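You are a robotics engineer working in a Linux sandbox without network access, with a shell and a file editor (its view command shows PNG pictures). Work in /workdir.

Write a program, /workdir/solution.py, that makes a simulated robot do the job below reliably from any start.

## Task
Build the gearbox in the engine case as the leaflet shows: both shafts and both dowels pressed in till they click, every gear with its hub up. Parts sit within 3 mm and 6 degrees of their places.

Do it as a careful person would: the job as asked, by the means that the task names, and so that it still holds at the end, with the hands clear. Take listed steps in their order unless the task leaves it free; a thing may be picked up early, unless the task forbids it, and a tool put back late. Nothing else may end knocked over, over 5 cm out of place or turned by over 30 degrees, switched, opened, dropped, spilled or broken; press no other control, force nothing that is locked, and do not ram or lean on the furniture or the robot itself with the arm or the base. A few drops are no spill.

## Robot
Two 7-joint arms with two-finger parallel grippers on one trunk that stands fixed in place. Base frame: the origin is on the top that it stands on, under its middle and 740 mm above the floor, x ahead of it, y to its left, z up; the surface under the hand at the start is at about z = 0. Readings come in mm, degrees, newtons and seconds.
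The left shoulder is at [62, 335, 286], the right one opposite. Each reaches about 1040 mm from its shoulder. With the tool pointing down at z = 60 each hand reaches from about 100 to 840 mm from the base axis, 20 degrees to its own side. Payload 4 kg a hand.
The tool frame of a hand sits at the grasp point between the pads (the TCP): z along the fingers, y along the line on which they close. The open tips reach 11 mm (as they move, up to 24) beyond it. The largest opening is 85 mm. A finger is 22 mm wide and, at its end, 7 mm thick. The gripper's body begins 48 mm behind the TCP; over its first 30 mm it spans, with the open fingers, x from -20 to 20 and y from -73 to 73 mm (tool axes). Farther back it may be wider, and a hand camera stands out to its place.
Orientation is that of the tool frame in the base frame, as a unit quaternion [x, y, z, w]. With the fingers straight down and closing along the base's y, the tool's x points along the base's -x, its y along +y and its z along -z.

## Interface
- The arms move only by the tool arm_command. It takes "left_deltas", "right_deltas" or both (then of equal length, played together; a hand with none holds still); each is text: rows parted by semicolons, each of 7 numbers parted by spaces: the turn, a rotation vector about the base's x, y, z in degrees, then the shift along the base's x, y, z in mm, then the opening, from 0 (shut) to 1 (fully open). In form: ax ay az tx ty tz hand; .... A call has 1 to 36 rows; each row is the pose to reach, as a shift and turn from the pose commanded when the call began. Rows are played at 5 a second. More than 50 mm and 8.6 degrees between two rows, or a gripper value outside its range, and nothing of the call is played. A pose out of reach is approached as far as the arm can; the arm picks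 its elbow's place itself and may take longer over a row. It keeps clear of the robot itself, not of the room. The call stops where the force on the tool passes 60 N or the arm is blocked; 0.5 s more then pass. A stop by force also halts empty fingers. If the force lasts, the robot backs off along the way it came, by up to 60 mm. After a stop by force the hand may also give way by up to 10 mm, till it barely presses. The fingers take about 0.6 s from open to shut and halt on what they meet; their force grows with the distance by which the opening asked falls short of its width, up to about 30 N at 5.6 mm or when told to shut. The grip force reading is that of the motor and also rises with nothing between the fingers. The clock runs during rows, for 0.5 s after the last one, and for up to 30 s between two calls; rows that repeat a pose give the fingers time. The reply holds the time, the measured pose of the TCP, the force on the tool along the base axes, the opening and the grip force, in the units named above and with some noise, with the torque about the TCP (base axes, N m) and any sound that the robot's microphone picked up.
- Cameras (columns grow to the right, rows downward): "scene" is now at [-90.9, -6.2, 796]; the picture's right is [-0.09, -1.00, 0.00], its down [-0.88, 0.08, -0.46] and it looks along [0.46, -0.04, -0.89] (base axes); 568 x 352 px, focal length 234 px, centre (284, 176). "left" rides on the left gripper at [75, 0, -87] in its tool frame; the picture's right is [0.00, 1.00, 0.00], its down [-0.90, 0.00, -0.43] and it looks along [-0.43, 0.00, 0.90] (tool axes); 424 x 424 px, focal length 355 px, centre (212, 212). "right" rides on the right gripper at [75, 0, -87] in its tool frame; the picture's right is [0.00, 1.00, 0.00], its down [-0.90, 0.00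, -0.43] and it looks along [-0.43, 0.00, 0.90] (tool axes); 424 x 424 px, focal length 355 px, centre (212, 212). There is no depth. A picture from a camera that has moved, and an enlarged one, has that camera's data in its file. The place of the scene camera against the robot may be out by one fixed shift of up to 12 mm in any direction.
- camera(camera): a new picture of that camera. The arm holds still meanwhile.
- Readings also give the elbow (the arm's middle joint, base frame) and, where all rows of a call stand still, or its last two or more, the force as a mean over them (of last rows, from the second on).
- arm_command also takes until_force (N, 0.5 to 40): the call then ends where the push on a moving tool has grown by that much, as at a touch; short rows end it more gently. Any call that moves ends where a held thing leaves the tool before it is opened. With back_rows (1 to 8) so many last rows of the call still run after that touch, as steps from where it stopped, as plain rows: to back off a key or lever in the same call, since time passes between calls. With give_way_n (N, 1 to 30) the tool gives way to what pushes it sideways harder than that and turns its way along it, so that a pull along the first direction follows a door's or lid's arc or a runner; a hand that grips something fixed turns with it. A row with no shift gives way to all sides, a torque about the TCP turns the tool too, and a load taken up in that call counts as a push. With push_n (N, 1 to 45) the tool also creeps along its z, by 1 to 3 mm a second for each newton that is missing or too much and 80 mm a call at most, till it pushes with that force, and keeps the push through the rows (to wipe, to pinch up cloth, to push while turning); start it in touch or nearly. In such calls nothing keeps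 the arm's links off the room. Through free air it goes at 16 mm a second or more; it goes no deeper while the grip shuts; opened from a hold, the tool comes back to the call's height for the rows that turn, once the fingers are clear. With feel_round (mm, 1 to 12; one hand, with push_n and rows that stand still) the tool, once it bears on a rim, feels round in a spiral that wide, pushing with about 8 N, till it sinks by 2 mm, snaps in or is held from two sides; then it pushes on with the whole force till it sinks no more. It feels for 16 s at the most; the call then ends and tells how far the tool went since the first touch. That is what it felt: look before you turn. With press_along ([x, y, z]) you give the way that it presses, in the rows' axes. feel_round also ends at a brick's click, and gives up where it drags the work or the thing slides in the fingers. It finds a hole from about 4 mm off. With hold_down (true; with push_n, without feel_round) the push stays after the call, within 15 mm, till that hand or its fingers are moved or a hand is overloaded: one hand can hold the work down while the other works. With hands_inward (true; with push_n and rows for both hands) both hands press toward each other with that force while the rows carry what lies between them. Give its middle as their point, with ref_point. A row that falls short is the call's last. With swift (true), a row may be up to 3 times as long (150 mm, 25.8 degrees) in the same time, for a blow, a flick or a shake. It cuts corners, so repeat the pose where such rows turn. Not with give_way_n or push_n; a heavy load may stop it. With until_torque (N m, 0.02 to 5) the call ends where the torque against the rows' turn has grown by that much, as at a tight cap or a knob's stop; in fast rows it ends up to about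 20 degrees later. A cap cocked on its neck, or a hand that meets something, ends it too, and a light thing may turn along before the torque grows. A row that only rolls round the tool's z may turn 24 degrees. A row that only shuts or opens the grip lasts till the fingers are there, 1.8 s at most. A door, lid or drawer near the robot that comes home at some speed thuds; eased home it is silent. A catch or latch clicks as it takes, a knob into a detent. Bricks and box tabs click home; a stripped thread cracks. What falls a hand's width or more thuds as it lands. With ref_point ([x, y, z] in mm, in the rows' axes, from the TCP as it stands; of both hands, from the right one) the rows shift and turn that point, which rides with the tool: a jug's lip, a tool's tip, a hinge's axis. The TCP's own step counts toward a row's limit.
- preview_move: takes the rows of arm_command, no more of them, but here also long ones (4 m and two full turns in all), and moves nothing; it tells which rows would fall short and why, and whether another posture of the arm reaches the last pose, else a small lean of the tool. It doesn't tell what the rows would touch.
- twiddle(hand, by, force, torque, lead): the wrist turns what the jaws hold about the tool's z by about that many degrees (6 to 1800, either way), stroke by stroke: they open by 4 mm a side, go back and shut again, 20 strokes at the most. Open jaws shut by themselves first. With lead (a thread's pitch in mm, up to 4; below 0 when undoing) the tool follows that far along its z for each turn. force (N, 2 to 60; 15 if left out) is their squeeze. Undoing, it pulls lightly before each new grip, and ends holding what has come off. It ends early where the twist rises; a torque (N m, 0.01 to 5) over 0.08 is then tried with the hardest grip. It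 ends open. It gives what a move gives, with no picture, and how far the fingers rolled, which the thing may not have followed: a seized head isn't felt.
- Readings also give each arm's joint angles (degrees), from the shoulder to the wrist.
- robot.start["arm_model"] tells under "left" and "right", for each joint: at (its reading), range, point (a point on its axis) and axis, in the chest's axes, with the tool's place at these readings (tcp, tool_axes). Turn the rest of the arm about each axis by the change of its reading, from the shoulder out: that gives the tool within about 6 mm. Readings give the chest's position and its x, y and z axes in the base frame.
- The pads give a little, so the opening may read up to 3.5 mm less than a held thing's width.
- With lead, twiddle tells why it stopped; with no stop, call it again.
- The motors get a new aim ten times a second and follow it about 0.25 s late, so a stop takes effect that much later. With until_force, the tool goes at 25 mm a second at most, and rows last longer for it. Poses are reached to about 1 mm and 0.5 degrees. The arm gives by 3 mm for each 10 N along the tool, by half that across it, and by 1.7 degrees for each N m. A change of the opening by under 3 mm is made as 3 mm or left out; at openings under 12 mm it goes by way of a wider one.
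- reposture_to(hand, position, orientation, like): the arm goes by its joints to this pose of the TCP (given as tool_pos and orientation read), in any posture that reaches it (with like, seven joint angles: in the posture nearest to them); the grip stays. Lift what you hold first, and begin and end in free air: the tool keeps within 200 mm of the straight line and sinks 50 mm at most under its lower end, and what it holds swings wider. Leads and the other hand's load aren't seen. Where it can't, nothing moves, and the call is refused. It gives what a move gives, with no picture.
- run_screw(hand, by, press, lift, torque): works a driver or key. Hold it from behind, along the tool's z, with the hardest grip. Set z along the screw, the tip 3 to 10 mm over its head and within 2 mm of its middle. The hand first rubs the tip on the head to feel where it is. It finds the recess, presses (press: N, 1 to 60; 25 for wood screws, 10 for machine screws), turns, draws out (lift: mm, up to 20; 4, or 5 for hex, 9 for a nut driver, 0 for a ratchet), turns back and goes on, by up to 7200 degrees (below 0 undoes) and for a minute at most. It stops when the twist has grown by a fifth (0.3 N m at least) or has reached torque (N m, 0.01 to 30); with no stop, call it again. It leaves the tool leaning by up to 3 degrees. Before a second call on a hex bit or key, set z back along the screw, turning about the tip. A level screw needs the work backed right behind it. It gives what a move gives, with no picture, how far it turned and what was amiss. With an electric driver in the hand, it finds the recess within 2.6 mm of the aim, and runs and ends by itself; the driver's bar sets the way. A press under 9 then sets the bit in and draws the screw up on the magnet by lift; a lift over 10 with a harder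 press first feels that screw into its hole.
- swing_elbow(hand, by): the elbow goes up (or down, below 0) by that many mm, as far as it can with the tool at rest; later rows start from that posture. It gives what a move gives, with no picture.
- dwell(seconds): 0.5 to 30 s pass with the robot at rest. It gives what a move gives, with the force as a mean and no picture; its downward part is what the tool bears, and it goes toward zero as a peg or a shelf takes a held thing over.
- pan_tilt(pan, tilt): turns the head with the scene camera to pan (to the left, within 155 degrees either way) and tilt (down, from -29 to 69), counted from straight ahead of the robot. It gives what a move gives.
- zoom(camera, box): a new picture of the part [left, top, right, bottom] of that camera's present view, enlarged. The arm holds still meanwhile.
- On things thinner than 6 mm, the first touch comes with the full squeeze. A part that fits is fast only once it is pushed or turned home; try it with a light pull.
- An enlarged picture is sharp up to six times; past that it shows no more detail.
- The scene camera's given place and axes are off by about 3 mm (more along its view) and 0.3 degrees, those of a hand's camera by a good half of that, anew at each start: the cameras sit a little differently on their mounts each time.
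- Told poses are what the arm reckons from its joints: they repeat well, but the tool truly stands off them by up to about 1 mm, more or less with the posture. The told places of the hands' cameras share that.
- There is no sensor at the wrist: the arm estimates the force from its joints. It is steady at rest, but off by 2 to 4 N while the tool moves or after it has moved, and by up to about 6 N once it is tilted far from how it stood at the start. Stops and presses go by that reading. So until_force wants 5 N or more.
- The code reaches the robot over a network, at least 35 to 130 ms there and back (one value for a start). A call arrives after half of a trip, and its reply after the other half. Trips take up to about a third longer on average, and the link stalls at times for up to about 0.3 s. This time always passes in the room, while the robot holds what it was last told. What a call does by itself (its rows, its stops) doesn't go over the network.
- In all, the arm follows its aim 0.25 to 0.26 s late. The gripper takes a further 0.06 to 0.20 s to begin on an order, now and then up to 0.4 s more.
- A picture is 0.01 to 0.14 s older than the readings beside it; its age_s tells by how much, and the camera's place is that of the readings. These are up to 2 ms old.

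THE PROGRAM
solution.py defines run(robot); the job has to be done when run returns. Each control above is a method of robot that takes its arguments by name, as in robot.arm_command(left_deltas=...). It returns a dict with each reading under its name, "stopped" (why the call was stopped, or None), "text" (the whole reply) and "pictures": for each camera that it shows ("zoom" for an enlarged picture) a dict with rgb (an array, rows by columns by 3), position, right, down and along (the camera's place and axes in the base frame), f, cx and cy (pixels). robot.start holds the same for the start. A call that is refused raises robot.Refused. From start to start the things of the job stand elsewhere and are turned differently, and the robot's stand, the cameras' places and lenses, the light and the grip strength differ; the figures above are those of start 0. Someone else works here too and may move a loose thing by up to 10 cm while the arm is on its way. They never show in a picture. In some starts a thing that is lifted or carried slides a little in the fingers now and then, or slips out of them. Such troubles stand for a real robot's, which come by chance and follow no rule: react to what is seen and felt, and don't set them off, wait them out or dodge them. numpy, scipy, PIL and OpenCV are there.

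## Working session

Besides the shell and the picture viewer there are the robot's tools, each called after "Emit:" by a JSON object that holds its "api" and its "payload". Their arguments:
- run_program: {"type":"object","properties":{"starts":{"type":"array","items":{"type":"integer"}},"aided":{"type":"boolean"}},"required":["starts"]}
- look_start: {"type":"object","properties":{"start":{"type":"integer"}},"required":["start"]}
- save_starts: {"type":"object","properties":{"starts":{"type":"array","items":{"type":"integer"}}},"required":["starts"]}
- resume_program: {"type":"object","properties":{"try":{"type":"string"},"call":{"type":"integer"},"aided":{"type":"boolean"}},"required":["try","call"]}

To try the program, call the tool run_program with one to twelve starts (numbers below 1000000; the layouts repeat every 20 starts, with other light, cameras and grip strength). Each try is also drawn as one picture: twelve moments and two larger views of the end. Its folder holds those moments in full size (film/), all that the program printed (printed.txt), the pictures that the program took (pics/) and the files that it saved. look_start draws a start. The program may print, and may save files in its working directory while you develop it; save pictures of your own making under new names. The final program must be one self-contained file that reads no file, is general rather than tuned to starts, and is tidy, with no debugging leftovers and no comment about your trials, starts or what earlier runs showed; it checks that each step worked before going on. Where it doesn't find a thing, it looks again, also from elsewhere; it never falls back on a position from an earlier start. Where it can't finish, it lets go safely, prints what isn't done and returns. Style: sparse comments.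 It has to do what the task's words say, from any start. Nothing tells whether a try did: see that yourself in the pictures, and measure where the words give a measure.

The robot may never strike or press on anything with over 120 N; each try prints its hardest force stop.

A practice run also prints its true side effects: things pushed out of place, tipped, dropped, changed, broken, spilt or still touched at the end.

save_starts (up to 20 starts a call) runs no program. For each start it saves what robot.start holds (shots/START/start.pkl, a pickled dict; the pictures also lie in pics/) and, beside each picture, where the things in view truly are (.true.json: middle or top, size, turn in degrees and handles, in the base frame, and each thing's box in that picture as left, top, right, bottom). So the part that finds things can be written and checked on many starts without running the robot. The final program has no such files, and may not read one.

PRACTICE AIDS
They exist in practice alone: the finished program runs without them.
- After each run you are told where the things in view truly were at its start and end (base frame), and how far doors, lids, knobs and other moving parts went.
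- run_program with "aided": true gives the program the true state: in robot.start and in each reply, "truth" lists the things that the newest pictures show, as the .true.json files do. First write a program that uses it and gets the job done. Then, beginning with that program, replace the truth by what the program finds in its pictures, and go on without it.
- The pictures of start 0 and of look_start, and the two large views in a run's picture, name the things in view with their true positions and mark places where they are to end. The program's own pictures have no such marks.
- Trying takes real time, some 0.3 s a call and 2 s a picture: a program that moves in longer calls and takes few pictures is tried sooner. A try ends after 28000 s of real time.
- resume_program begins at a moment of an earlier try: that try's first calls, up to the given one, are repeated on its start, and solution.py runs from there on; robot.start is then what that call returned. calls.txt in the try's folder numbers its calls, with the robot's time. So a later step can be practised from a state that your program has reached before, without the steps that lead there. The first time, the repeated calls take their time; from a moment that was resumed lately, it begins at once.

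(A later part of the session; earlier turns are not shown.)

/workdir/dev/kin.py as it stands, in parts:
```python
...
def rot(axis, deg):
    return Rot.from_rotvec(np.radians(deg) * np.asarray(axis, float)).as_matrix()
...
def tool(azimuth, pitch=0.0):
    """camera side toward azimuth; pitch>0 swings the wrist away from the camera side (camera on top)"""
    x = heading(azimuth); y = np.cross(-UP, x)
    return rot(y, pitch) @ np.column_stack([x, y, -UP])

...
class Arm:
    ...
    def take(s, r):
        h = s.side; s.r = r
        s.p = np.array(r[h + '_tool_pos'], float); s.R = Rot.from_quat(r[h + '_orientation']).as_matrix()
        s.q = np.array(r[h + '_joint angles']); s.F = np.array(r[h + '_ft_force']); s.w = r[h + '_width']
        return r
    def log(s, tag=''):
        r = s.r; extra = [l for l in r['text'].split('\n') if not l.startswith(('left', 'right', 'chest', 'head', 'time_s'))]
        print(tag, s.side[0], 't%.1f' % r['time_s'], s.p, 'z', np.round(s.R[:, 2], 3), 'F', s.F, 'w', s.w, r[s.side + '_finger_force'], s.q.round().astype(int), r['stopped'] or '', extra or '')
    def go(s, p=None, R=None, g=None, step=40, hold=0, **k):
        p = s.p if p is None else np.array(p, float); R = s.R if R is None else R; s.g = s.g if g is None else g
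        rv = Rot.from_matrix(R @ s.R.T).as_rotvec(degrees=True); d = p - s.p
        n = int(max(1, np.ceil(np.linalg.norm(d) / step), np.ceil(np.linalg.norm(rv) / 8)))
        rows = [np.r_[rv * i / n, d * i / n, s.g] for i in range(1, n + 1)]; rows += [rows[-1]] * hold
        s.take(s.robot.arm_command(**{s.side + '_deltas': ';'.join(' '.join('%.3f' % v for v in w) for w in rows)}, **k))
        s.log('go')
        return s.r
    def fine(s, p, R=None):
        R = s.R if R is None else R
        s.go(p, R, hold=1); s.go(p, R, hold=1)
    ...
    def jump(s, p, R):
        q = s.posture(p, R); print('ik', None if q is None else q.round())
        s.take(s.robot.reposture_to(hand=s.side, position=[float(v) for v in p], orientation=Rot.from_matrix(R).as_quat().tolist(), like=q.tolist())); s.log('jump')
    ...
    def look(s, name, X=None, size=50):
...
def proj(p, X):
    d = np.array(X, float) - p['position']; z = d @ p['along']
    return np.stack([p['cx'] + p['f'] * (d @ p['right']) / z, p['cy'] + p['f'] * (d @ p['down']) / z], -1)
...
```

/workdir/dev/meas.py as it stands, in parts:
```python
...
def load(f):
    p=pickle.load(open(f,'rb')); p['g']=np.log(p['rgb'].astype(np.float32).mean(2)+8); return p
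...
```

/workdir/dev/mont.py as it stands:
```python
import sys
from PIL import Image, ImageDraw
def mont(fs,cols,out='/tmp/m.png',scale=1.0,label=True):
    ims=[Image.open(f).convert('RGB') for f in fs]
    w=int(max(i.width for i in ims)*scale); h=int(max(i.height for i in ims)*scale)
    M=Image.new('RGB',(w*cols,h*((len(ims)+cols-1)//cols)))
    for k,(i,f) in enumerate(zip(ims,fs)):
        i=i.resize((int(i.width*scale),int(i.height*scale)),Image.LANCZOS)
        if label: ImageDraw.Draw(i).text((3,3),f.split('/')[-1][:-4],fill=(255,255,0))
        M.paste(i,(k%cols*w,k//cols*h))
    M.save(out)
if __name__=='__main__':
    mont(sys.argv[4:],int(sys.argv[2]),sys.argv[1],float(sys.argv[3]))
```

```bash
cd /workdir; cat dev/kin.py > solution.py; cat >> solution.py <<'E'
def T(a,name):
    ts=a.robot.camera(camera='scene')['truth']
    for t in ts:
        if name in t['name']: print('   TRUE',t['name'],t['centre'],t['tilt'],t['foot_top_z'])
def run(robot):
    np.set_printoptions(suppress=True,precision=2)
    L,R=Arm(robot,'left'),Arm(robot,'right')
    L.jump([330,330,260],tool(-90)); R.jump([420,-260,260],tool(-90)); 
    for nm,src,dst in(('main',[440,-230],[326,-63]),('counter',[440,-290],[326,-105])):
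        A=tool(-90)
        R.go([*src,200],A,g=.5); R.fine([*src,160]); R.look(nm+'_pre')
        R.fine([*src,84]); R.go(g=0,hold=2); R.look(nm+'_grip')
        R.go([*src,130],step=15); R.look(nm+'_held'); T(R,nm)
        R.go([*src,215]); R.go([*dst,215]); R.fine([*dst,112]); R.look(nm+'_over'); T(R,nm)
        R.go([*dst,80],until_force=8,step=3); T(R,nm)
        R.go(hold=10,push_n=30,feel_round=3); T(R,nm)
        R.go(g=.5,hold=2); R.go(R.p+[0,0,130]); T(R,nm); R.look(nm+'_in')
    A=tool(-90)
    L.go([341,234,150],A,g=1); L.fine([341,234,60]); L.fine([341,234,34]); L.go(g=0,hold=3); L.look('g52_grip'); T(L,'large silver')
    R.go([330,-330,260])
    L.go([341,234,180]); L.look('g52_held'); T(L,'large silver'); L.go([326,-105,220]); L.look('g52_over0'); L.fine([326,-105,165]); L.look('g52_over');T(L,'large silver')
    L.go([326,-105,86],until_force=8,step=5); T(L,'large silver'); L.look('g52_on')
    L.go(g=.75,hold=3); T(L,'large silver'); L.go(L.p+[0,0,100]); L.look('g52_done')
    L.go([330,250,260])
    R.go([275,-330,200],g=.7); R.fine([275,-330,60]); R.fine([275,-330,34]); R.go(g=0,hold=3); R.look('g36_grip')
    R.go([275,-330,200]); R.go([326,-63,200]); R.fine([326,-63,165]); R.look('g36_over')
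    R.go([326,-63,86],until_force=8,step=5); T(R,'middle'); R.go(g=.6,hold=3); T(R,'middle'); R.go(R.p+[0,0,100]); R.look('g36_done')
E
```

```text
(no output)
```

Emit:
{"api": "run_program", "payload": {"starts": [0], "aided": true}}

```text
start 0: the program ran to its end; ended at 125 s after 96 calls; force stops 0; side effects: none; picture: runs/006_start0/film.png
truly, at the start (base frame, mm): largest silver gear middle [201.0, 300.0, 15.0], turned 144.0 degrees; small black gear middle [457.0, -138.0, 20.0], turned -168.0 degrees; large silver gear middle [341.0, 234.0, 20.0], turned -17.0 degrees; middle black gear middle [275.0, -330.0, 20.0], turned -90.0 degrees; small silver gear middle [441.0, 57.0, 20.0], turned 95.0 degrees; large black gear middle [200.0, -289.0, 14.0], turned -86.0 degrees; smallest silver gear middle [233.0, 156.0, 20.0], turned 115.0 degrees; bronze bush middle [297.0, -425.0, 6.0], turned 160.0 degrees; black main shaft middle [440.0, -230.0, 71.0], turned -90.0 degrees; silver countershaft middle [440.0, -290.0, 71.0], turned -90.0 degrees; hollow dowel middle [500.0, 59.0, 5.0], turned 135.0 degrees; hollow dowel middle [420.0, -115.0, 17.0], turned -4.0 degrees; left engine case middle [321.0, -40.0, 27.0], turned -90.0 degrees; gearbox parts board middle [350.0, -40.0, 15.0], turned -90.0 degrees; gearbox leaflet middle [625.0, -40.0, 133.0], turned -90.0 degrees
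truly, at the end (base frame, mm): largest silver gear middle [201.0, 300.0, 15.0], turned 144.0 degrees; small black gear middle [457.0, -138.0, 20.0], turned -168.0 degrees; large silver gear middle [322.0, -103.0, 44.0], turned -24.0 degrees; middle black gear middle [275.0, -330.0, 20.0], turned -90.0 degrees; small silver gear middle [441.0, 57.0, 20.0], turned 95.0 degrees; smallest silver gear middle [233.0, 156.0, 20.0], turned 115.0 degrees; bronze bush middle [297.0, -425.0, 6.0], turned 160.0 degrees; black main shaft middle [323.0, -62.0, 75.0], turned -85.0 degrees; silver countershaft middle [323.0, -103.0, 75.0], turned -87.0 degrees; hollow dowel middle [500.0, 59.0, 5.0], turned 135.0 degrees; hollow dowel middle [420.0, -115.0, 17.0], turned -4.0 degrees; left engine case middle [320.0, -40.0, 27.0], turned -91.0 degrees; gearbox parts board middle [350.0, -40.0, 15.0], turned -90.0 degrees; gearbox leaflet middle [625.0, -40.0, 133.0], turned -90.0 degrees; orange shop t-shirt middle [408.0, 533.0, 44.0], its own corners (two of the hem, then the upper outer ends) [[400.0, 627.0, 3.0], [426.0, 523.0, 2.0], [279.0, 614.0, 12.0], [467.0, 602.0, 1.0]], the middle of its top edge [376.0, 423.0, 5.0], 12% lying open
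 as far along as the tool got"]
   TRUE large silver gear [325.0, -104.0, 121.0] 1 [113.0, 129.0]
go l t98.3 [ 325.6 -104.9  134.9] z [-0.    0.01 -1.  ] F [-0.2 -1.2  1.4] w 63.7 0.1 [ 48  38 -17  87  12  57  22]  
   TRUE large silver gear [322.0, -103.0, 44.0] 0 [36.0, 52.0]
go l t99.6 [ 326.3 -105.6  235.4] z [-0.  0. -1.] F [ 0.3 -0.6 -0.4] w 63.7 0.2 [ 48  32 -18  78  10  72  24]  
go l t102.3 [329.5 250.5 259.3] z [-0.  0. -1.] F [-0.8 -1.3 -0.8] w 63.7 0.0 [  8   0  -8 116   0  64  74]  
go r t103.4 [ 274.6 -329.3  199.1] z [ 0.02 -0.01 -1.  ] F [0.4 1.6 1.1] w 59.9 0.0 [ 19  -6  17 134   3  50 -95]  
go r t109.7 [ 276.1 -330.7   81.2] z [ 0.02 -0.01 -1.  ] F [-1.2  1.2  2.2] w 59.9 0.0 [-126  -50  -86  145  -62   59   -6]  
go r t110.5 [ 277.3 -330.4   78.4] z [ 0.02 -0.01 -1.  ] F [0.6 1.4 1.6] w 59.9 0.0 [-126  -52  -86  145  -64   61   -4]  
go r t111.2 [ 278.3 -330.4   73.4] z [ 0.02 -0.01 -1.  ] F [0.9 2.1 1.2] w 59.9 0.0 [-127  -53  -86  145  -65   62   -3]  
go r t112.1 [ 279.4 -329.8   63.8] z [ 0.01 -0.01 -1.  ] F [-0.1  2.   1.9] w 59.9 0.0 [-128  -58  -86  145  -67   65   -1]  
go r t114.3 [ 279.4 -329.7   63.6] z [ 0.01 -0.01 -1.  ] F [0.  2.  1.9] w 0.0 24.1 [-128  -58  -86  145  -67   65   -1]  
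go r t115.9 [ 275.4 -330.5  200.3] z [ 0.01 -0.02 -1.  ] F [0.4 1.1 0.5] w 0.0 24.2 [-111  -47  -59  132  -40   79  -19]  
go r t117.8 [325.5 -62.2 199.6] z [ 0.   -0.02 -1.  ] F [ 1.4 -0.2  0.2] w 0.0 24.3 [-88 -65 -70 106 -59 100 -68]  
go r t118.8 [326.7 -63.7 165.5] z [ 0.   -0.01 -1.  ] F [-0.2  2.1  1.7] w 0.0 23.7 [-88 -68 -72 110 -62  97 -66]  
go r t119.8 [325.6 -63.4 165.3] z [ 0.   -0.02 -1.  ] F [0.9 1.3 0.9] w 0.0 24.0 [-88 -68 -72 110 -62  97 -67]  
go r t121.5 [325.6 -63.1 154.2] z [ 0.   -0.02 -1.  ] F [0.6 0.5 1.5] w 0.0 24.2 [-88 -69 -74 111 -63  96 -67] stopped in row 4 (right hand): the force on the tool changed by as much as was asked; the commanded pose now lies on the row's line, as far along as the tool got ["stopped in row 4 (right hand): the force on the tool changed by as much as was asked; the commanded pose now lies on the row's line, as far along as the tool got"]
   TRUE middle black gear [275.0, -330.0, 20.0] 0 [12.0, 28.0]
go r t123.5 [325.9 -63.1 154.5] z [ 0.   -0.02 -1.  ] F [1.  0.2 1.9] w 51.3 0.0 [-88 -69 -74 111 -63  96 -67]  
   TRUE middle black gear [275.0, -330.0, 20.0] 0 [12.0, 28.0]
go r t125.1 [325.2 -62.6 254.1] z [ 0.   -0.02 -1.  ] F [ 1.5  0.8 -0.4] w 51.3 0.1 [-86 -58 -69 100 -53 101 -73]
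```

```bash
cd /workdir/runs/006_start0; cut -c1-330 printed.txt | sed 's/  */ /g';  python3 /workdir/dev/mont.py /tmp/m.png 5 0.65 $(ls -tr *_*.png)
```

```text
ik [ -2. -2. -2. 118. -0. 64. 90.]
jump l t3.2 [330.2 329.8 259.8] z [ 0. 0. -1.] F [-0.7 -1.7 -0.6] w 85.3 0.1 [ -2 -2 -2 118 0 64 90] 
ik [ 13. 11. 3. 103. -1. 66. -100.]
jump r t15.4 [ 420.3 -260.1 259.7] z [-0. 0. -1.] F [0.6 2. 1.8] w 85.3 0.0 [ 15 11 6 103 -2 66 -99] 
go r t16.9 [ 439.6 -230.2 199.9] z [ 0. -0. -1.] F [0.3 2.2 1.6] w 43.2 0.1 [ 16 18 2 106 0 56 -104] 
go r t17.8 [ 439.9 -229.7 160.1] z [ 0. -0. -1.] F [0.1 2.8 1.8] w 43.2 0.1 [ 16 22 2 110 -1 49 -104] 
go r t18.8 [ 439.8 -229.7 160.3] z [ 0. -0. -1.] F [0.1 2.9 1.8] w 43.2 0.2 [ 16 22 2 110 -1 49 -104] 
go r t20.2 [ 440. -230.1 83.7] z [ 0. -0.01 -1. ] F [1. 2.2 0.1] w 43.2 0.2 [ 16 30 2 115 -2 35 -103] 
go r t21.2 [ 440.2 -230.1 84. ] z [ 0. -0. -1.] F [0.9 2.3 0.2] w 43.2 0.1 [ 16 30 2 115 -2 35 -103] 
go r t22.8 [ 440.5 -230.2 85.1] z [ 0. -0. -1.] F [-1.3 1.4 2.5] w 16.7 30.1 [ 16 30 2 114 -2 36 -103] 
go r t24.3 [ 439.8 -230. 129.5] z [ 0. -0.01 -1. ] F [ 0.4 1.9 -3.2] w 16.7 29.9 [ 17 25 3 112 -1 43 -103] 
 TRUE black main shaft [440.0, -230.0, 115.0] 0 [60.0, 170.0]
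go r t25.8 [ 440. -230.5 214.8] z [ 0. -0.01 -1. ] F [ 1.3 2.2 -2.2] w 16.7 29.4 [ 18 17 4 104 -1 58 -104] 
go r t27.6 [325.8 -61.9 214.5] z [ 0.01 -0. -1. ] F [ 0.7 0.9 -1.2] w 16.7 29.4 [ 42 15 -4 107 1 58 -137] 
go r t28.9 [326.2 -63.5 112.3] z [ 0.01 -0. -1. ] F [-0.4 2.3 -0.1] w 16.7 30.2 [ 42 25 -5 116 4 39 -138] 
go r t29.9 [326.3 -63.5 111.9] z [ 0.01 -0. -1. ] F [-0.7 2.1 0.6] w 16.7 29.4 [ 42 25 -5 116 4 39 -138] 
 TRUE black main shaft [327.0, -63.0, 98.0] 0 [43.0, 153.0]
go r t32.8 [325. -62.6 90.4] z [-0. 0. -1.] F [-2.3 2.8 1.4] w 16.7 29.8 [ 42 28 -4 117 3 35 -138] stopped in row 10 (right hand): the force on the tool changed by as much as was asked; the commanded pose now lies on the row's line, as far along as the tool got ["stopped in row 10 (right hand): the force on the t
 TRUE black main shaft [325.0, -62.0, 76.0] 0 [21.0, 132.0]
go r t43.0 [324.4 -61.9 81.6] z [ 0. -0.02 -1. ] F [0.5 1.6 1.2] w 16.7 29.6 [ 44 29 -2 117 3 34 -140] stopped in row 11 (right hand): it sank and bears again, or is held from two sides; the commanded pose is now the measured one ['the right tool went since the first touch: [-0.4, 0.8, -8.3]', 'heard: snap', 'stop
 TRUE black main shaft [325.0, -62.0, 75.0] 0 [20.0, 130.0]
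go r t44.6 [324.5 -61.8 81.6] z [ 0. -0.02 -1. ] F [1.6 2. 1.5] w 43.2 0.1 [ 44 29 -2 117 3 34 -140] 
go r t46.0 [324. -62. 212.5] z [ 0.01 -0.01 -1. ] F [2. 1.2 0.7] w 43.2 0.1 [ 44 16 -2 107 2 58 -138] 
 TRUE black main shaft [325.0, -62.0, 75.0] 0 [20.0, 130.0]
go r t49.0 [ 440.5 -288.9 199.1] z [ 0. -0. -1.] F [0.6 2.3 1.3] w 43.2 0.0 [ 12 17 8 108 -3 55 -93] 
go r t50.8 [ 440. -290.3 160. ] z [-0. -0. -1.] F [1.1 2.6 1. ] w 43.2 0.0 [ 12 20 8 112 -4 48 -92] 
go r t51.7 [ 440. -290.3 159.9] z [ 0. -0. -1.] F [1.1 2.5 0.9] w 43.2 0.0 [ 12 21 8 112 -4 48 -92] 
go r t53.1 [ 440.4 -290.3 84.3] z [-0. -0. -1.] F [0.6 3.3 2.6] w 43.2 0.0 [ 10 29 5 116 -4 35 -92] 
go r t54.1 [ 439.4 -289.9 83.9] z [-0. -0. -1.] F [0.5 1.6 1.4] w 43.2 0.0 [ 10 29 5 117 -4 34 -91] 
go r t55.7 [ 439.6 -289.9 84.2] z [-0. -0. -1.] F [0.5 1.5 1.7] w 16.7 29.6 [ 10 29 5 117 -4 34 -91] 
go r t57.2 [ 440. -289.9 130.2] z [-0. -0. -1.] F [ 0.7 0.9 -2.8] w 16.7 29.2 [ 11 24 6 114 -4 43 -92] 
 TRUE silver countershaft [440.0, -290.0, 117.0] 0 [62.0, 172.0]
go r t58.7 [ 440. -289.9 214.7] z [-0. -0. -1.] F [ 1.1 1.3 -2. ] w 16.7 29.8 [ 12 16 7 106 -2 58 -93] 
go r t60.7 [ 325.8 -105.3 214.6] z [-0. -0. -1.] F [ 1. 1.3 -1.1] w 16.7 29.5 [ 38 12 -3 112 1 57 -130] 
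go r t62.0 [ 325.8 -105. 111.9] z [-0. -0. -1.] F [ 0.2 1.6 -0.5] w 16.7 29.4 [ 39 23 -2 121 1 37 -131] 
go r t63.0 [ 327.1 -105.2 112.4] z [-0. -0. -1.] F [0.3 1.8 0.3] w 16.7 29.7 [ 38 23 -2 121 1 37 -131] 
 TRUE silver countershaft [327.0, -105.0, 100.0] 0 [45.0, 155.0]
go r t66.0 [ 325.2 -104.4 89.6] z [-0. -0. -1.] F [-0.5 2.3 0.9] w 16.7 29.7 [ 39 26 -2 122 1 32 -131] stopped in row 10 (right hand): the force on the tool changed by as much as was asked; the commanded pose now lies on the row's line, as far along as the tool got ["stopped in row 10 (right hand): the force on th
 TRUE silver countershaft [326.0, -104.0, 76.0] 2 [21.0, 132.0]
go r t74.6 [ 322.1 -103.4 86.9] z [ 0.01 -0.01 -1. ] F [0.6 1.1 1.6] w 16.7 29.4 [ 42 26 0 123 2 31 -133] stopped in row 11 (right hand): it sank and bears again, or is held from two sides; the commanded pose is now the measured one ['the right tool went since the first touch: [-3.5, 1.0, -2.4]', 'heard: snap', 's
 TRUE silver countershaft [323.0, -103.0, 75.0] 0 [20.0, 130.0]
go r t76.2 [ 322. -103.4 86.9] z [ 0.02 -0.01 -1. ] F [0.2 2.8 1.3] w 42.1 0.1 [ 42 26 1 123 2 31 -134] 
go r t77.6 [ 322.2 -103.4 217.5] z [ 0.02 -0.01 -1. ] F [ 1.4 1.6 -0.3] w 42.1 0.0 [ 43 11 1 112 1 56 -133] 
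 TRUE silver countershaft [323.0, -103.0, 75.0] 0 [20.0, 130.0]
go l t79.4 [340.5 233.7 149.7] z [-0. 0. -1.] F [-1.2 -0.4 0.5] w 85.3 0.0 [ 10 13 -10 126 4 41 67] 
go l t80.8 [341.3 234.1 59.7] z [ 0. 0. -1.] F [ 0.1 -1.1 -0.1] w 85.3 0.1 [ 13 27 -7 133 9 21 62] 
go l t81.8 [341.4 234. 60.9] z [ 0. 0. -1.] F [ 0.2 -1.3 0.8] w 85.3 0.0 [ 13 26 -7 133 9 21 62] 
go l t82.8 [340.3 234.1 33.5] z [ 0. 0. -1.] F [-0.7 -1.3 0.4] w 85.3 0.0 [ 15 31 -5 134 10 15 61] 
go l t83.8 [341.7 234.2 33.6] z [ 0. 0. -1.] F [-0.7 -1. 0.4] w 85.3 0.1 [ 15 31 -5 134 10 15 61] 
go l t85.6 [342. 234.1 33.5] z [ 0. 0. -1.] F [-0.5 -1.1 0.4] w 51.3 29.9 [ 15 31 -5 134 10 15 61] 
 TRUE large silver gear [341.0, 234.0, 20.0] 0 [12.0, 28.0]
go r t87.6 [ 329.5 -329.9 260. ] z [ 0.02 -0.01 -1. ] F [ 0.5 3.6 -0.2] w 42.1 0.1 [ 20 -4 18 119 2 63 -92] 
go l t89.0 [339.9 234. 180.8] z [ 0. 0. -1.] F [ 0.1 -1.1 -0.9] w 51.3 29.7 [ 7 9 -13 123 3 48 68] 
 TRUE large silver gear [339.0, 234.0, 167.0] 0 [159.0, 174.0]
go l t91.6 [ 326.8 -105.4 219.8] z [-0. 0. -1.] F [ 0.3 0. -0.6] w 51.3 29.5 [ 48 33 -18 80 10 69 24] 
go l t93.0 [ 325.7 -104.2 164.9] z [-0. -0. -1.] F [-0.9 -1.5 -0.2] w 51.3 29.7 [ 48 36 -17 86 11 60 23] 
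go l t94.0 [ 326.1 -106. 164.5] z [-0. 0.01 -1. ] F [ 0.1 -0.8 -0.9] w 51.3 29.3 [ 48 36 -17 85 12 61 22] 
 TRUE large silver gear [325.0, -105.0, 151.0] 0 [143.0, 159.0]
go l t96.5 [ 325.6 -104.9 135. ] z [-0. 0.01 -1. ] F [-0.6 -0.5 1.9] w 51.3 29.3 [ 48 38 -17 87 12 57 22] stopped in row 8 (left hand): the force on the tool changed by as much as was asked; the commanded pose now lies on the row's line, as far along as the tool got ["stopped in row 8 (left hand): the force on the too
 TRUE large silver gear [325.0, -104.0, 121.0] 1 [113.0, 129.0]
go l t98.3 [ 325.6 -104.9 134.9] z [-0. 0.01 -1. ] F [-0.2 -1.2 1.4] w 63.7 0.1 [ 48 38 -17 87 12 57 22] 
 TRUE large silver gear [322.0, -103.0, 44.0] 0 [36.0, 52.0]
go l t99.6 [ 326.3 -105.6 235.4] z [-0. 0. -1.] F [ 0.3 -0.6 -0.4] w 63.7 0.2 [ 48 32 -18 78 10 72 24] 
go l t102.3 [329.5 250.5 259.3] z [-0. 0. -1.] F [-0.8 -1.3 -0.8] w 63.7 0.0 [ 8 0 -8 116 0 64 74] 
go r t103.4 [ 274.6 -329.3 199.1] z [ 0.02 -0.01 -1. ] F [0.4 1.6 1.1] w 59.9 0.0 [ 19 -6 17 134 3 50 -95] 
go r t109.7 [ 276.1 -330.7 81.2] z [ 0.02 -0.01 -1. ] F [-1.2 1.2 2.2] w 59.9 0.0 [-126 -50 -86 145 -62 59 -6] 
go r t110.5 [ 277.3 -330.4 78.4] z [ 0.02 -0.01 -1. ] F [0.6 1.4 1.6] w 59.9 0.0 [-126 -52 -86 145 -64 61 -4] 
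go r t111.2 [ 278.3 -330.4 73.4] z [ 0.02 -0.01 -1. ] F [0.9 2.1 1.2] w 59.9 0.0 [-127 -53 -86 145 -65 62 -3] 
go r t112.1 [ 279.4 -329.8 63.8] z [ 0.01 -0.01 -1. ] F [-0.1 2. 1.9] w 59.9 0.0 [-128 -58 -86 145 -67 65 -1] 
go r t114.3 [ 279.4 -329.7 63.6] z [ 0.01 -0.01 -1. ] F [0. 2. 1.9] w 0.0 24.1 [-128 -58 -86 145 -67 65 -1] 
go r t115.9 [ 275.4 -330.5 200.3] z [ 0.01 -0.02 -1. ] F [0.4 1.1 0.5] w 0.0 24.2 [-111 -47 -59 132 -40 79 -19] 
go r t117.8 [325.5 -62.2 199.6] z [ 0. -0.02 -1. ] F [ 1.4 -0.2 0.2] w 0.0 24.3 [-88 -65 -70 106 -59 100 -68] 
go r t118.8 [326.7 -63.7 165.5] z [ 0. -0.01 -1. ] F [-0.2 2.1 1.7] w 0.0 23.7 [-88 -68 -72 110 -62 97 -66] 
go r t119.8 [325.6 -63.4 165.3] z [ 0. -0.02 -1. ] F [0.9 1.3 0.9] w 0.0 24.0 [-88 -68 -72 110 -62 97 -67] 
go r t121.5 [325.6 -63.1 154.2] z [ 0. -0.02 -1. ] F [0.6 0.5 1.5] w 0.0 24.2 [-88 -69 -74 111 -63 96 -67] stopped in row 4 (right hand): the force on the tool changed by as much as was asked; the commanded pose now lies on the row's line, as far along as the tool got ["stopped in row 4 (right hand): the force on the tool ch
 TRUE middle black gear [275.0, -330.0, 20.0] 0 [12.0, 28.0]
go r t123.5 [325.9 -63.1 154.5] z [ 0. -0.02 -1. ] F [1. 0.2 1.9] w 51.3 0.0 [-88 -69 -74 111 -63 96 -67] 
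 TRUE middle black gear [275.0, -330.0, 20.0] 0 [12.0, 28.0]
go r t125.1 [325.2 -62.6 254.1] z [ 0. -0.02 -1. ] F [ 1.5 0.8 -0.4] w 51.3 0.1 [-86 -58 -69 100 -53 101 -73] 
```

View /tmp/m.png

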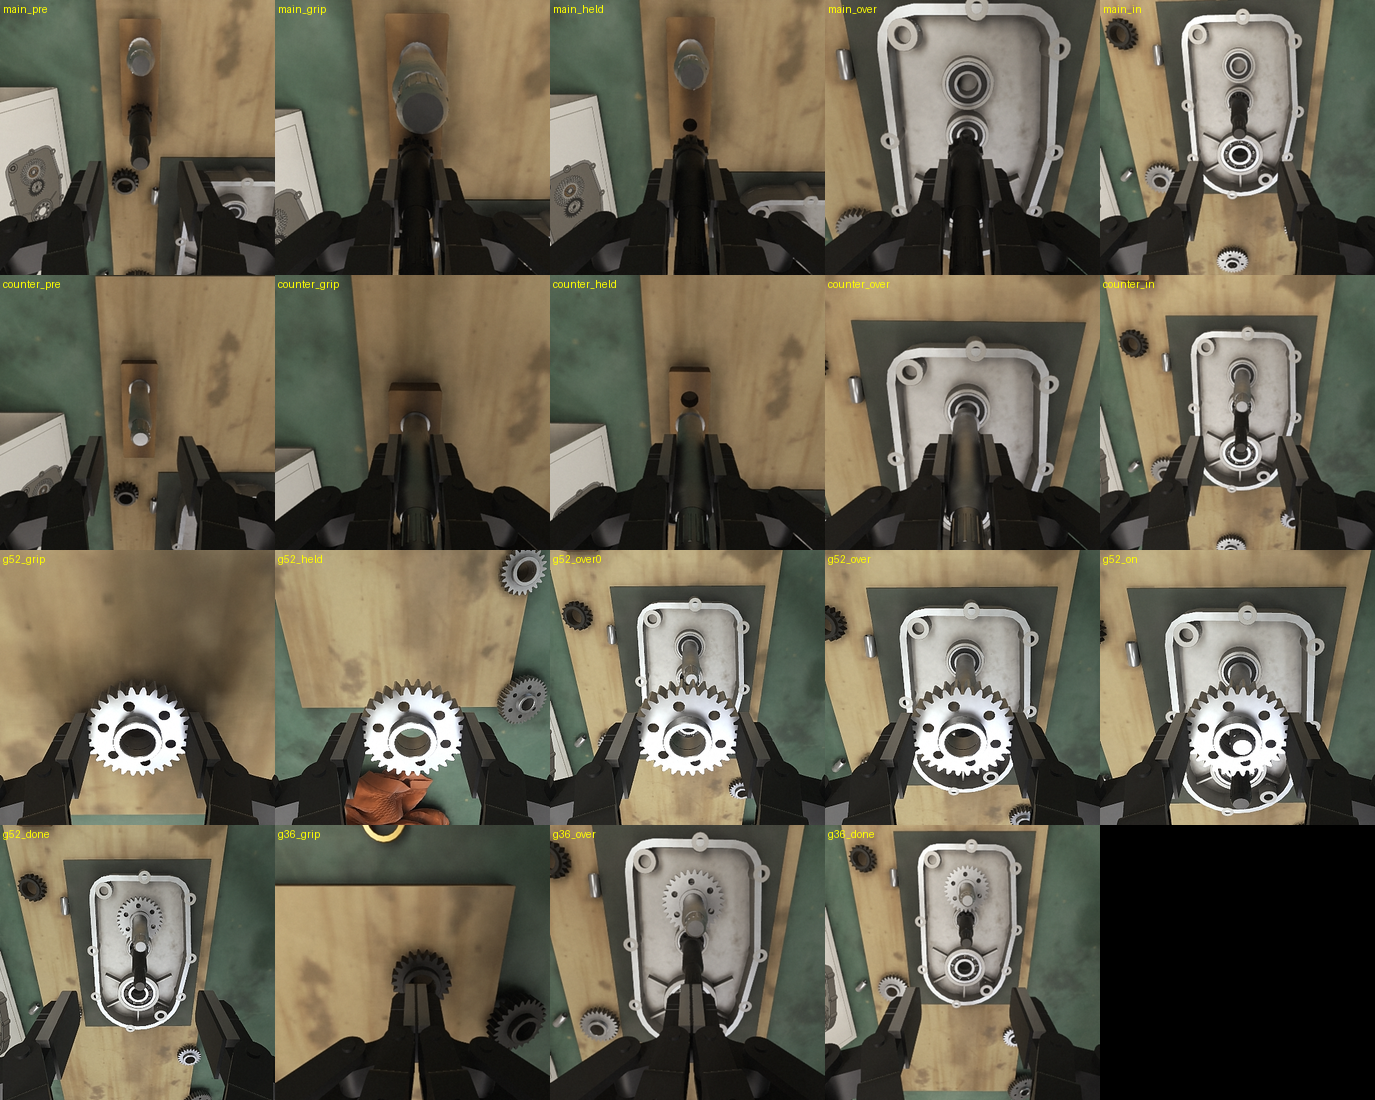

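```bash
cd /workdir; cat dev/kin.py > solution.py; cat >> solution.py <<'E'
def run(robot):
    np.set_printoptions(suppress=True,precision=2)
    L,R=Arm(robot,'left'),Arm(robot,'right')
    L.jump([330,330,260],tool(-90)); R.jump([330,-100,200],tool(90))
    cmd=np.array([330,-100,200.]); 
    def mv(d,n=1,hold=0,tag=''):
        nonlocal cmd
        d=np.array(d,float); rows=[np.r_[0,0,0,d*i/n,1] for i in range(1,n+1)]; rows+=[rows[-1]]*hold
        R.take(robot.arm_command(right_deltas=';'.join(' '.join('%.3f'%v for v in w) for w in rows))); cmd=cmd+d
        print('M',tag,d,n,hold,'err',R.p-cmd,Rot.from_matrix(R.R@tool(90).T).as_rotvec(degrees=True),'F',R.F)
    mv([0,0,0]); mv([0,0,0],hold=3)
    mv([0,0,-40],2); mv([0,0,0]); mv([0,0,0],hold=5)
    R.take(robot.dwell(seconds=2)); print('dwell',R.p-cmd)
    for i in range(5): mv([.3,0,0])
    for i in range(5): mv([0,.3,0])
    for i in range(3): mv([0,0,-5],2)
    for i in range(3): mv([0,0,-10],10)
    mv([0,0,50],2); mv([0,0,-50],2);mv([0,0,50],2); mv([0,0,-50],10);mv([0,0,50],2); mv([0,0,-50],2,5)
    # gripper shape
    R.jump([400,-60,200],tool(180))
    L.jump([400,130,215],tool(180)@rot([1,0,0],0)) if 0 else None
    Tl=np.column_stack([[0,0,1],[-1,0,0],[0,-1,0]]).astype(float)
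    L.jump([400,190,190],rot([1,0,0],-20)@Tl)
    L.look('side')
    R.go([400,-60,200],tool(90))
    for g in (1,.7,.45,.25,.12,0):
        R.go(g=g,hold=3); L.look(f'front{int(g*100):03d}',R.p+[0,0,25],170); R.look(f'own{int(g*100):03d}')
    L.look('front')
E
```

```text
(no output)
```

Emit:
{"api": "run_program", "payload": {"starts": [0]}}

```text
start 0: the program crashed; ended at 49 s after 32 calls; force stops 0; side effects: none; picture: runs/007_start0/film.png
truly, at the start (base frame, mm): largest silver gear middle [201.0, 300.0, 15.0], turned 144.0 degrees; small black gear middle [457.0, -138.0, 20.0], turned -168.0 degrees; large silver gear middle [341.0, 234.0, 20.0], turned -17.0 degrees; middle black gear middle [275.0, -330.0, 20.0], turned -90.0 degrees; small silver gear middle [441.0, 57.0, 20.0], turned 95.0 degrees; large black gear middle [200.0, -289.0, 14.0], turned -86.0 degrees; smallest silver gear middle [233.0, 156.0, 20.0], turned 115.0 degrees; bronze bush middle [297.0, -425.0, 6.0], turned 160.0 degrees; black main shaft middle [440.0, -230.0, 71.0], turned -90.0 degrees; silver countershaft middle [440.0, -290.0, 71.0], turned -90.0 degrees; hollow dowel middle [500.0, 59.0, 5.0], turned 135.0 degrees; hollow dowel middle [420.0, -115.0, 17.0], turned -4.0 degrees; left engine case middle [321.0, -40.0, 27.0], turned -90.0 degrees; gearbox parts board middle [350.0, -40.0, 15.0], turned -90.0 degrees; gearbox leaflet middle [625.0, -40.0, 133.0], turned -90.0 degrees
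truly, at the end (base frame, mm): largest silver gear middle [201.0, 300.0, 15.0], turned 144.0 degrees; small black gear middle [457.0, -138.0, 20.0], turned -168.0 degrees; large silver gear middle [341.0, 234.0, 20.0], turned -17.0 degrees; middle black gear middle [275.0, -330.0, 20.0], turned -90.0 degrees; small silver gear middle [441.0, 57.0, 20.0], turned 95.0 degrees; large black gear middle [200.0, -289.0, 14.0], turned -86.0 degrees; smallest silver gear middle [233.0, 156.0, 20.0], turned 115.0 degrees; bronze bush middle [297.0, -425.0, 6.0], turned 160.0 degrees; black main shaft middle [440.0, -230.0, 71.0], turned -90.0 degrees; silver countershaft middle [440.0, -290.0, 71.0], turned -90.0 degrees; hollow dowel middle [500.0, 59.0, 5.0], turned 135.0 degrees; hollow dowel middle [420.0, -115.0, 17.0], turned -4.0 degrees; left engine case middle [321.0, -40.0, 27.0], turned -90.0 degrees; gearbox parts board middle [350.0, -40.0, 15.0], turned -90.0 degrees; gearbox leaflet middle [625.0, -40.0, 133.0], turned -90.0 degrees; orange shop t-shirt middle [408.0, 533.0, 44.0], its own corners (two of the hem, then the upper outer ends) [[400.0, 627.0, 3.0], [426.0, 523.0, 2.0], [279.0, 614.0, 12.0], [467.0, 602.0, 1.0]], the middle of its top edge [376.0, 423.0, 5.0], 12% lying open
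 1 0 err [-0.4 -0.4 -0.1] [-0.24 -0.08  0.  ] F [0.3 0.5 1.3]
M  [0.  0.3 0. ] 1 0 err [-0.3  0.7 -0.1] [-0.24 -0.08  0.08] F [0.1 0.8 1.5]
M  [0.  0.3 0. ] 1 0 err [-0.3  0.3 -0.2] [-0.24 -0.08  0.  ] F [0.1 0.7 1.6]
M  [0.  0.3 0. ] 1 0 err [-0.3  0.  -0.1] [-0.24 -0.08  0.  ] F [0.1 0.6 1.7]
M  [0.  0.3 0. ] 1 0 err [-0.3 -0.3 -0.1] [-0.24 -0.08  0.  ] F [0.2 0.7 1.8]
M  [ 0.  0. -5.] 2 0 err [-0.3 -0.5 -0.1] [-0.24 -0.08  0.  ] F [1.7 1.5 1.7]
M  [ 0.  0. -5.] 2 0 err [-0.4  0.2  0. ] [-0.24 -0.08  0.  ] F [0.8 2.4 1.6]
M  [ 0.  0. -5.] 2 0 err [-0.3  0.2  0. ] [-0.24 -0.08  0.  ] F [-0.2  2.5  1.3]
M  [  0.   0. -10.] 10 0 err [-0.  -0.2  0.3] [-0.24 -0.08  0.  ] F [0.9 2.1 1.4]
M  [  0.   0. -10.] 10 0 err [-0.3  0.   0. ] [-0.24 -0.08  0.  ] F [1.4 1.3 2.9]
M  [  0.   0. -10.] 10 0 err [-0.3  0.1  0.2] [-0.24 -0.08  0.  ] F [1.1 3.  2.1]
M  [ 0.  0. 50.] 2 0 err [ 0.1 -0.5  0.2] [-0.08 -0.24  0.  ] F [1.9 2.5 0.3]
M  [  0.   0. -50.] 2 0 err [-0.3  0.  -0.4] [-0.24 -0.08  0.  ] F [0.1 1.2 1.1]
M  [ 0.  0. 50.] 2 0 err [-0.4  0.2  0.7] [-0.08 -0.24  0.08] F [ 0.7  2.6 -1.4]
M  [  0.   0. -50.] 10 0 err [-0.1  0.1 -0.1] [-0.24 -0.08  0.  ] F [0.7 2.4 3.3]
M  [ 0.  0. 50.] 2 0 err [-0.5  0.   0.4] [-0.08 -0.24  0.  ] F [0.5 1.7 0. ]
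M  [  0.   0. -50.] 2 5 err [-0.1  0.   0.2] [-0.24 -0.08  0.  ] F [0.8 1.7 3.1]
ik [ 35.  23.  -5.  98.   2.  59. 139.]
jump r t48.9 [400.4 -59.9 200.1] z [ 0. -0. -1.] F [0.  1.5 0.6] w 85.3 0.0 [ 35  23  -5  98   3  59 139]  
ik [ -29.   75.   -7.  111.  -62.  101. -177.]
Traceback (most recent call last):
  File "solution.py", line 120, in run
    L.jump([400,190,190],rot([1,0,0],-20)@Tl)
    ~~~~~~^^^^^^^^^^^^^^^^^^^^^^^^^^^^^^^^^^^
  File "solution.py", line 76, in jump
    s.take(s.robot.reposture_to(hand=s.side, position=[float(v) for v in p], orientation=Rot.from_matrix(R).as_quat().tolist(), like=q.tolist())); s.log('jump')
           ~~~~~~~~~~~~~~~~~~~~^^^^^^^^^^^^^^^^^^^^^^^^^^^^^^^^^^^^^^^^^^^^^^^^^^^^^^^^^^^^^^^^^^^^^^^^^^^^^^^^^^^^^^^^^^^^^^^^^^^^^^^^^^^^^^^^^
Refused: it found no way there; nothing moved
```

```bash
cd /workdir/runs/007_start0; grep -e ^M -e dwell printed.txt | sed 's/  */ /g'; grep -e '^go' -e jump -e Error printed.txt | sed 's/  */ /g' | cut -c1-120;  python3 /workdir/dev/mont.py /tmp/m.png 4 0.8 side.png front*.png
```

```text
M [0. 0. 0.] 1 0 err [-0.1 -0.2 0.3] [-0.24 -0.08 0. ] F [0.4 1.3 2.4]
M [0. 0. 0.] 1 3 err [-0.1 -0.2 0.3] [-0.24 -0.08 0. ] F [0.6 1.4 2.3]
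M [ 0. 0. -40.] 2 0 err [ 0.1 0.1 -0.6] [-0.24 -0.08 0.08] F [0.5 0.6 1.9]
M [0. 0. 0.] 1 0 err [0.2 0.1 0.1] [-0.24 -0.08 0. ] F [0.6 0.6 2. ]
M [0. 0. 0.] 1 5 err [0.2 0.1 0. ] [-0.24 -0.08 0. ] F [0.6 0.7 1.8]
dwell [0.2 0.2 0. ]
M [0.3 0. 0. ] 1 0 err [-0.1 0.1 0. ] [-0.24 -0.08 0. ] F [0.7 0.5 1.8]
M [0.3 0. 0. ] 1 0 err [-0.4 0.1 0. ] [-0.24 -0.08 0. ] F [0.6 0.5 1.8]
M [0.3 0. 0. ] 1 0 err [ 0.3 -0.2 0. ] [-0.24 -0.08 0. ] F [0.6 0.5 1.3]
M [0.3 0. 0. ] 1 0 err [-0.1 -0.2 -0.1] [-0.24 -0.08 0. ] F [0.3 0.5 1.3]
M [0.3 0. 0. ] 1 0 err [-0.4 -0.1 -0.1] [-0.24 -0.08 0. ] F [0.4 0.5 1.1]
M [0. 0.3 0. ] 1 0 err [-0.4 -0.4 -0.1] [-0.24 -0.08 0. ] F [0.3 0.5 1.3]
M [0. 0.3 0. ] 1 0 err [-0.3 0.7 -0.1] [-0.24 -0.08 0.08] F [0.1 0.8 1.5]
M [0. 0.3 0. ] 1 0 err [-0.3 0.3 -0.2] [-0.24 -0.08 0. ] F [0.1 0.7 1.6]
M [0. 0.3 0. ] 1 0 err [-0.3 0. -0.1] [-0.24 -0.08 0. ] F [0.1 0.6 1.7]
M [0. 0.3 0. ] 1 0 err [-0.3 -0.3 -0.1] [-0.24 -0.08 0. ] F [0.2 0.7 1.8]
M [ 0. 0. -5.] 2 0 err [-0.3 -0.5 -0.1] [-0.24 -0.08 0. ] F [1.7 1.5 1.7]
M [ 0. 0. -5.] 2 0 err [-0.4 0.2 0. ] [-0.24 -0.08 0. ] F [0.8 2.4 1.6]
M [ 0. 0. -5.] 2 0 err [-0.3 0.2 0. ] [-0.24 -0.08 0. ] F [-0.2 2.5 1.3]
M [ 0. 0. -10.] 10 0 err [-0. -0.2 0.3] [-0.24 -0.08 0. ] F [0.9 2.1 1.4]
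M [ 0. 0. -10.] 10 0 err [-0.3 0. 0. ] [-0.24 -0.08 0. ] F [1.4 1.3 2.9]
M [ 0. 0. -10.] 10 0 err [-0.3 0.1 0.2] [-0.24 -0.08 0. ] F [1.1 3. 2.1]
M [ 0. 0. 50.] 2 0 err [ 0.1 -0.5 0.2] [-0.08 -0.24 0. ] F [1.9 2.5 0.3]
M [ 0. 0. -50.] 2 0 err [-0.3 0. -0.4] [-0.24 -0.08 0. ] F [0.1 1.2 1.1]
M [ 0. 0. 50.] 2 0 err [-0.4 0.2 0.7] [-0.08 -0.24 0.08] F [ 0.7 2.6 -1.4]
M [ 0. 0. -50.] 10 0 err [-0.1 0.1 -0.1] [-0.24 -0.08 0. ] F [0.7 2.4 3.3]
M [ 0. 0. 50.] 2 0 err [-0.5 0. 0.4] [-0.08 -0.24 0. ] F [0.5 1.7 0. ]
M [ 0. 0. -50.] 2 5 err [-0.1 0. 0.2] [-0.24 -0.08 0. ] F [0.8 1.7 3.1]
jump l t3.2 [330.2 329.8 259.8] z [ 0. 0. -1.] F [-0.7 -1.7 -0.6] w 85.3 0.1 [ -2 -2 -2 118 0 64 90] 
jump r t7.9 [ 330. -100.1 200.4] z [ 0. -0. -1.] F [0.5 1.5 2.4] w 85.3 0.0 [ 40 14 -1 112 0 54 49] 
jump r t48.9 [400.4 -59.9 200.1] z [ 0. -0. -1.] F [0. 1.5 0.6] w 85.3 0.0 [ 35 23 -5 98 3 59 139] 
 L.jump([400,190,190],rot([1,0,0],-20)@Tl)
 File "solution.py", line 76, in jump
 s.take(s.robot.reposture_to(hand=s.side, position=[float(v) for v in p], orientation=Rot.from_matrix(R).as_quat().tolisTraceback (most recent call last):
  File "/workdir/dev/mont.py", line 13, in <module>
    mont(sys.argv[4:],int(sys.argv[2]),sys.argv[1],float(sys.argv[3]))
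    ~~~~^^^^^^^^^^^^^^^^^^^^^^^^^^^^^^^^^^^^^^^^^^^^^^^^^^^^^^^^^^^^^^
  File "/workdir/dev/mont.py", line 4, in mont
    ims=[Image.open(f).convert('RGB') for f in fs]
         ~~~~~~~~~~^^^
    fp = builtins.open(filename, "rb")
FileNotFoundError: [Errno 2] No such file or directory: 'side.png'
```

```bash
cd /workdir; cat dev/kin.py > solution.py; cat >> solution.py <<'E'
def run(robot):
    np.set_printoptions(suppress=True,precision=2)
    L,R=Arm(robot,'left'),Arm(robot,'right')
    L.jump([300,480,300],tool(45))
    robot.pan_tilt(pan=0,tilt=45)
    def sc(name,X,size):
        c=robot.camera(camera='scene')['pictures']['scene']; u=proj(c,X); h=c['f']*size/2/((X-c['position'])@c['along'])
        p=robot.zoom(camera='scene',box=[float(v) for v in(*(u-h),*(u+h))])['pictures']['zoom']; p=dict(p,tp=R.p,tR=R.R,w=R.w); pickle.dump(p,open(name+'.pkl','wb'))
    R.jump([330,0,330],tool(180,45))
    for g in (1,.45,.12):
        R.go(g=g,hold=3); sc(f'front{int(g*100):03d}',R.p-50*R.R[:,2],200)
    R.go(R=R.R@rot([0,0,1],90)); sc('side',R.p-80*R.R[:,2],260)
    R.jump([350,-260,250],tool(0)); R.go([350,-260,60])
    for g in (1,.72,.6,.45,.28,.12,0):
        R.go([350,-260,45],g=g,hold=3); R.go([350,-260,15],step=2,until_force=6); R.take(robot.dwell(seconds=.5)); R.log('D')
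E
```

```text
(no output)
```

Emit:
{"api": "run_program", "payload": {"starts": [0], "aided": true}}

```text
start 0: the program ran to its end; ended at 50 s after 38 calls; force stops 0; side effects: gear board is still touched; picture: runs/008_start0/film.png
truly, at the start (base frame, mm): largest silver gear middle [201.0, 300.0, 15.0], turned 144.0 degrees; small black gear middle [457.0, -138.0, 20.0], turned -168.0 degrees; large silver gear middle [341.0, 234.0, 20.0], turned -17.0 degrees; middle black gear middle [275.0, -330.0, 20.0], turned -90.0 degrees; small silver gear middle [441.0, 57.0, 20.0], turned 95.0 degrees; large black gear middle [200.0, -289.0, 14.0], turned -86.0 degrees; smallest silver gear middle [233.0, 156.0, 20.0], turned 115.0 degrees; bronze bush middle [297.0, -425.0, 6.0], turned 160.0 degrees; black main shaft middle [440.0, -230.0, 71.0], turned -90.0 degrees; silver countershaft middle [440.0, -290.0, 71.0], turned -90.0 degrees; hollow dowel middle [500.0, 59.0, 5.0], turned 135.0 degrees; hollow dowel middle [420.0, -115.0, 17.0], turned -4.0 degrees; left engine case middle [321.0, -40.0, 27.0], turned -90.0 degrees; gearbox parts board middle [350.0, -40.0, 15.0], turned -90.0 degrees; gearbox leaflet middle [625.0, -40.0, 133.0], turned -90.0 degrees
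truly, at the end (base frame, mm): largest silver gear middle [201.0, 300.0, 15.0], turned 143.0 degrees; small black gear middle [457.0, -138.0, 20.0], turned -168.0 degrees; large silver gear middle [341.0, 234.0, 20.0], turned -17.0 degrees; middle black gear middle [275.0, -330.0, 20.0], turned -90.0 degrees; small silver gear middle [441.0, 57.0, 20.0], turned 95.0 degrees; large black gear middle [200.0, -289.0, 14.0], turned -86.0 degrees; smallest silver gear middle [233.0, 156.0, 20.0], turned 115.0 degrees; bronze bush middle [297.0, -425.0, 6.0], turned 160.0 degrees; black main shaft middle [440.0, -230.0, 71.0], turned -90.0 degrees; silver countershaft middle [440.0, -290.0, 71.0], turned -90.0 degrees; hollow dowel middle [500.0, 59.0, 5.0], turned 135.0 degrees; hollow dowel middle [420.0, -115.0, 17.0], turned -4.0 degrees; gearbox parts board middle [350.0, -40.0, 15.0], turned -90.0 degrees; left engine case middle [321.0, -40.0, 27.0], turned -90.0 degrees; gearbox leaflet middle [625.0, -40.0, 133.0], turned -90.0 degrees; orange shop t-shirt middle [408.0, 533.0, 44.0], its own corners (two of the hem, then the upper outer ends) [[400.0, 627.0, 3.0], [426.0, 523.0, 2.0], [279.0, 614.0, 12.0], [467.0, 602.0, 1.0]], the middle of its top edge [376.0, 423.0, 5.0], 12% lying open
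rm so far: 40 N', 'stops so far: 4']
go r t40.7 [ 350.1 -260.4   40.8] z [-0.28 -0.17 -0.95] F [2.2 2.5 3. ] w 24.0 0.1 [ 38  40  29 117 -17  46  86] stopped in row 4 (right hand): the force on the tool changed by as much as was asked; the commanded pose now lies on the row's line, as far along as the tool got ['hardest press of base, trunk or arm so far: 40 N', 'stops so far: 4', "stopped in row 4 (right hand): the force on the tool changed by as much as was asked; the commanded pose now lies on the row's line, as far along as the tool got"]
D r t41.8 [ 350.1 -260.4   40.8] z [-0.28 -0.17 -0.95] F [2.  2.3 2.8] w 24.0 0.1 [ 38  40  29 117 -17  46  86]  ['hardest press of base, trunk or arm so far: 40 N', 'stops so far: 4']
go r t43.1 [ 350.  -259.2   44.9] z [-0.28 -0.17 -0.95] F [1.4 1.3 0.7] w 10.0 0.1 [ 38  40  29 117 -17  46  86]  ['hardest press of base, trunk or arm so far: 40 N', 'stops so far: 4']
go r t44.7 [ 350.5 -259.4   39.2] z [-0.28 -0.17 -0.95] F [1.4 1.8 3.3] w 10.0 0.0 [ 38  41  28 117 -17  46  86] stopped in row 5 (right hand): the force on the tool changed by as much as was asked; the commanded pose now lies on the row's line, as far along as the tool got ['hardest press of base, trunk or arm so far: 40 N', 'stops so far: 4', "stopped in row 5 (right hand): the force on the tool changed by as much as was asked; the commanded pose now lies on the row's line, as far along as the tool got"]
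D r t45.8 [ 350.5 -259.3   39.2] z [-0.28 -0.17 -0.95] F [1.3 1.5 3.3] w 10.0 0.0 [ 38  41  28 117 -17  46  86]  ['hardest press of base, trunk or arm so far: 40 N', 'stops so far: 4']
go r t47.2 [ 349.8 -260.3   44.9] z [-0.28 -0.17 -0.95] F [1.  2.9 0. ] w 0.0 23.5 [ 38  40  29 117 -17  46  85]  ['hardest press of base, trunk or arm so far: 40 N', 'stops so far: 4']
go r t49.0 [ 350.  -260.3   37.5] z [-0.28 -0.17 -0.95] F [1.9 1.7 2.5] w 0.0 23.0 [ 37  41  28 117 -17  45  86] stopped in row 6 (right hand): the force on the tool changed by as much as was asked; the commanded pose now lies on the row's line, as far along as the tool got ['hardest press of base, trunk or arm so far: 40 N', 'stops so far: 4', "stopped in row 6 (right hand): the force on the tool changed by as much as was asked; the commanded pose now lies on the row's line, as far along as the tool got"]
D r t50.1 [ 350.  -260.3   37.5] z [-0.28 -0.17 -0.95] F [1.8 1.6 2.3] w 0.0 23.3 [ 37  41  28 117 -17  45  86]  ['hardest press of base, trunk or arm so far: 40 N', 'stops so far: 4']
```

```bash
cd /workdir/runs/008_start0; grep -e ^D printed.txt | sed 's/  */ /g' | cut -c1-120; python3 - <<'E'
import sys; sys.path.insert(0,'/workdir/dev')
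from kin import *
import cv2
out=[]
for n in ['front100','front045','front012','side']:
    p=pickle.load(open(n+'.pkl','rb')); ax=0 if n=='side' else 1
    a=np.arange(-110,110,.6); z=np.arange(-200,40,.6)
    X=p['tp']+a[None,:,None]*p['tR'][:,ax]+z[:,None,None]*p['tR'][:,2]
    u=proj(p,X).astype(np.float32); im=cv2.remap(p['rgb'],u[...,0],u[...,1],cv2.INTER_LINEAR)
    im=(255*(im/255.)**.6).astype(np.uint8)
    for v in range(-100,110,20): im[::4,int((v+110)/.6)]=(255,0,0) if v else (0,255,0)
    for v in range(-200,40,20): im[int((v+200)/.6),::4]=(255,0,0) if v else (0,255,0)
    out.append(im)
Image.fromarray(np.hstack(out)).save('/tmp/m.png')
E
```

```text
D r t26.1 [ 350.4 -260.4 35.6] z [-0.28 -0.17 -0.95] F [1.9 1.3 3.6] w 85.6 0.8 [ 38 41 29 117 -18 45 87] ['hardest pres
D r t29.9 [ 349.7 -259.7 40.8] z [-0.28 -0.17 -0.95] F [1. 2.2 1.3] w 61.3 0.0 [ 38 41 29 117 -18 46 86] ['hardest press
D r t33.9 [ 349.8 -259.5 41.4] z [-0.28 -0.17 -0.95] F [1. 1.5 2. ] w 51.3 0.2 [ 38 40 29 117 -18 46 86] ['hardest press
D r t37.9 [ 349.8 -260.6 41.4] z [-0.28 -0.17 -0.95] F [1.2 0.3 2.9] w 38.1 0.0 [ 38 40 29 117 -17 46 86] ['hardest pres
D r t41.8 [ 350.1 -260.4 40.8] z [-0.28 -0.17 -0.95] F [2. 2.3 2.8] w 24.0 0.1 [ 38 40 29 117 -17 46 86] ['hardest press
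D r t45.8 [ 350.5 -259.3 39.2] z [-0.28 -0.17 -0.95] F [1.3 1.5 3.3] w 10.0 0.0 [ 38 41 28 117 -17 46 86] ['hardest pres
D r t50.1 [ 350. -260.3 37.5] z [-0.28 -0.17 -0.95] F [1.8 1.6 2.3] w 0.0 23.3 [ 37 41 28 117 -17 45 86] ['hardest press
```

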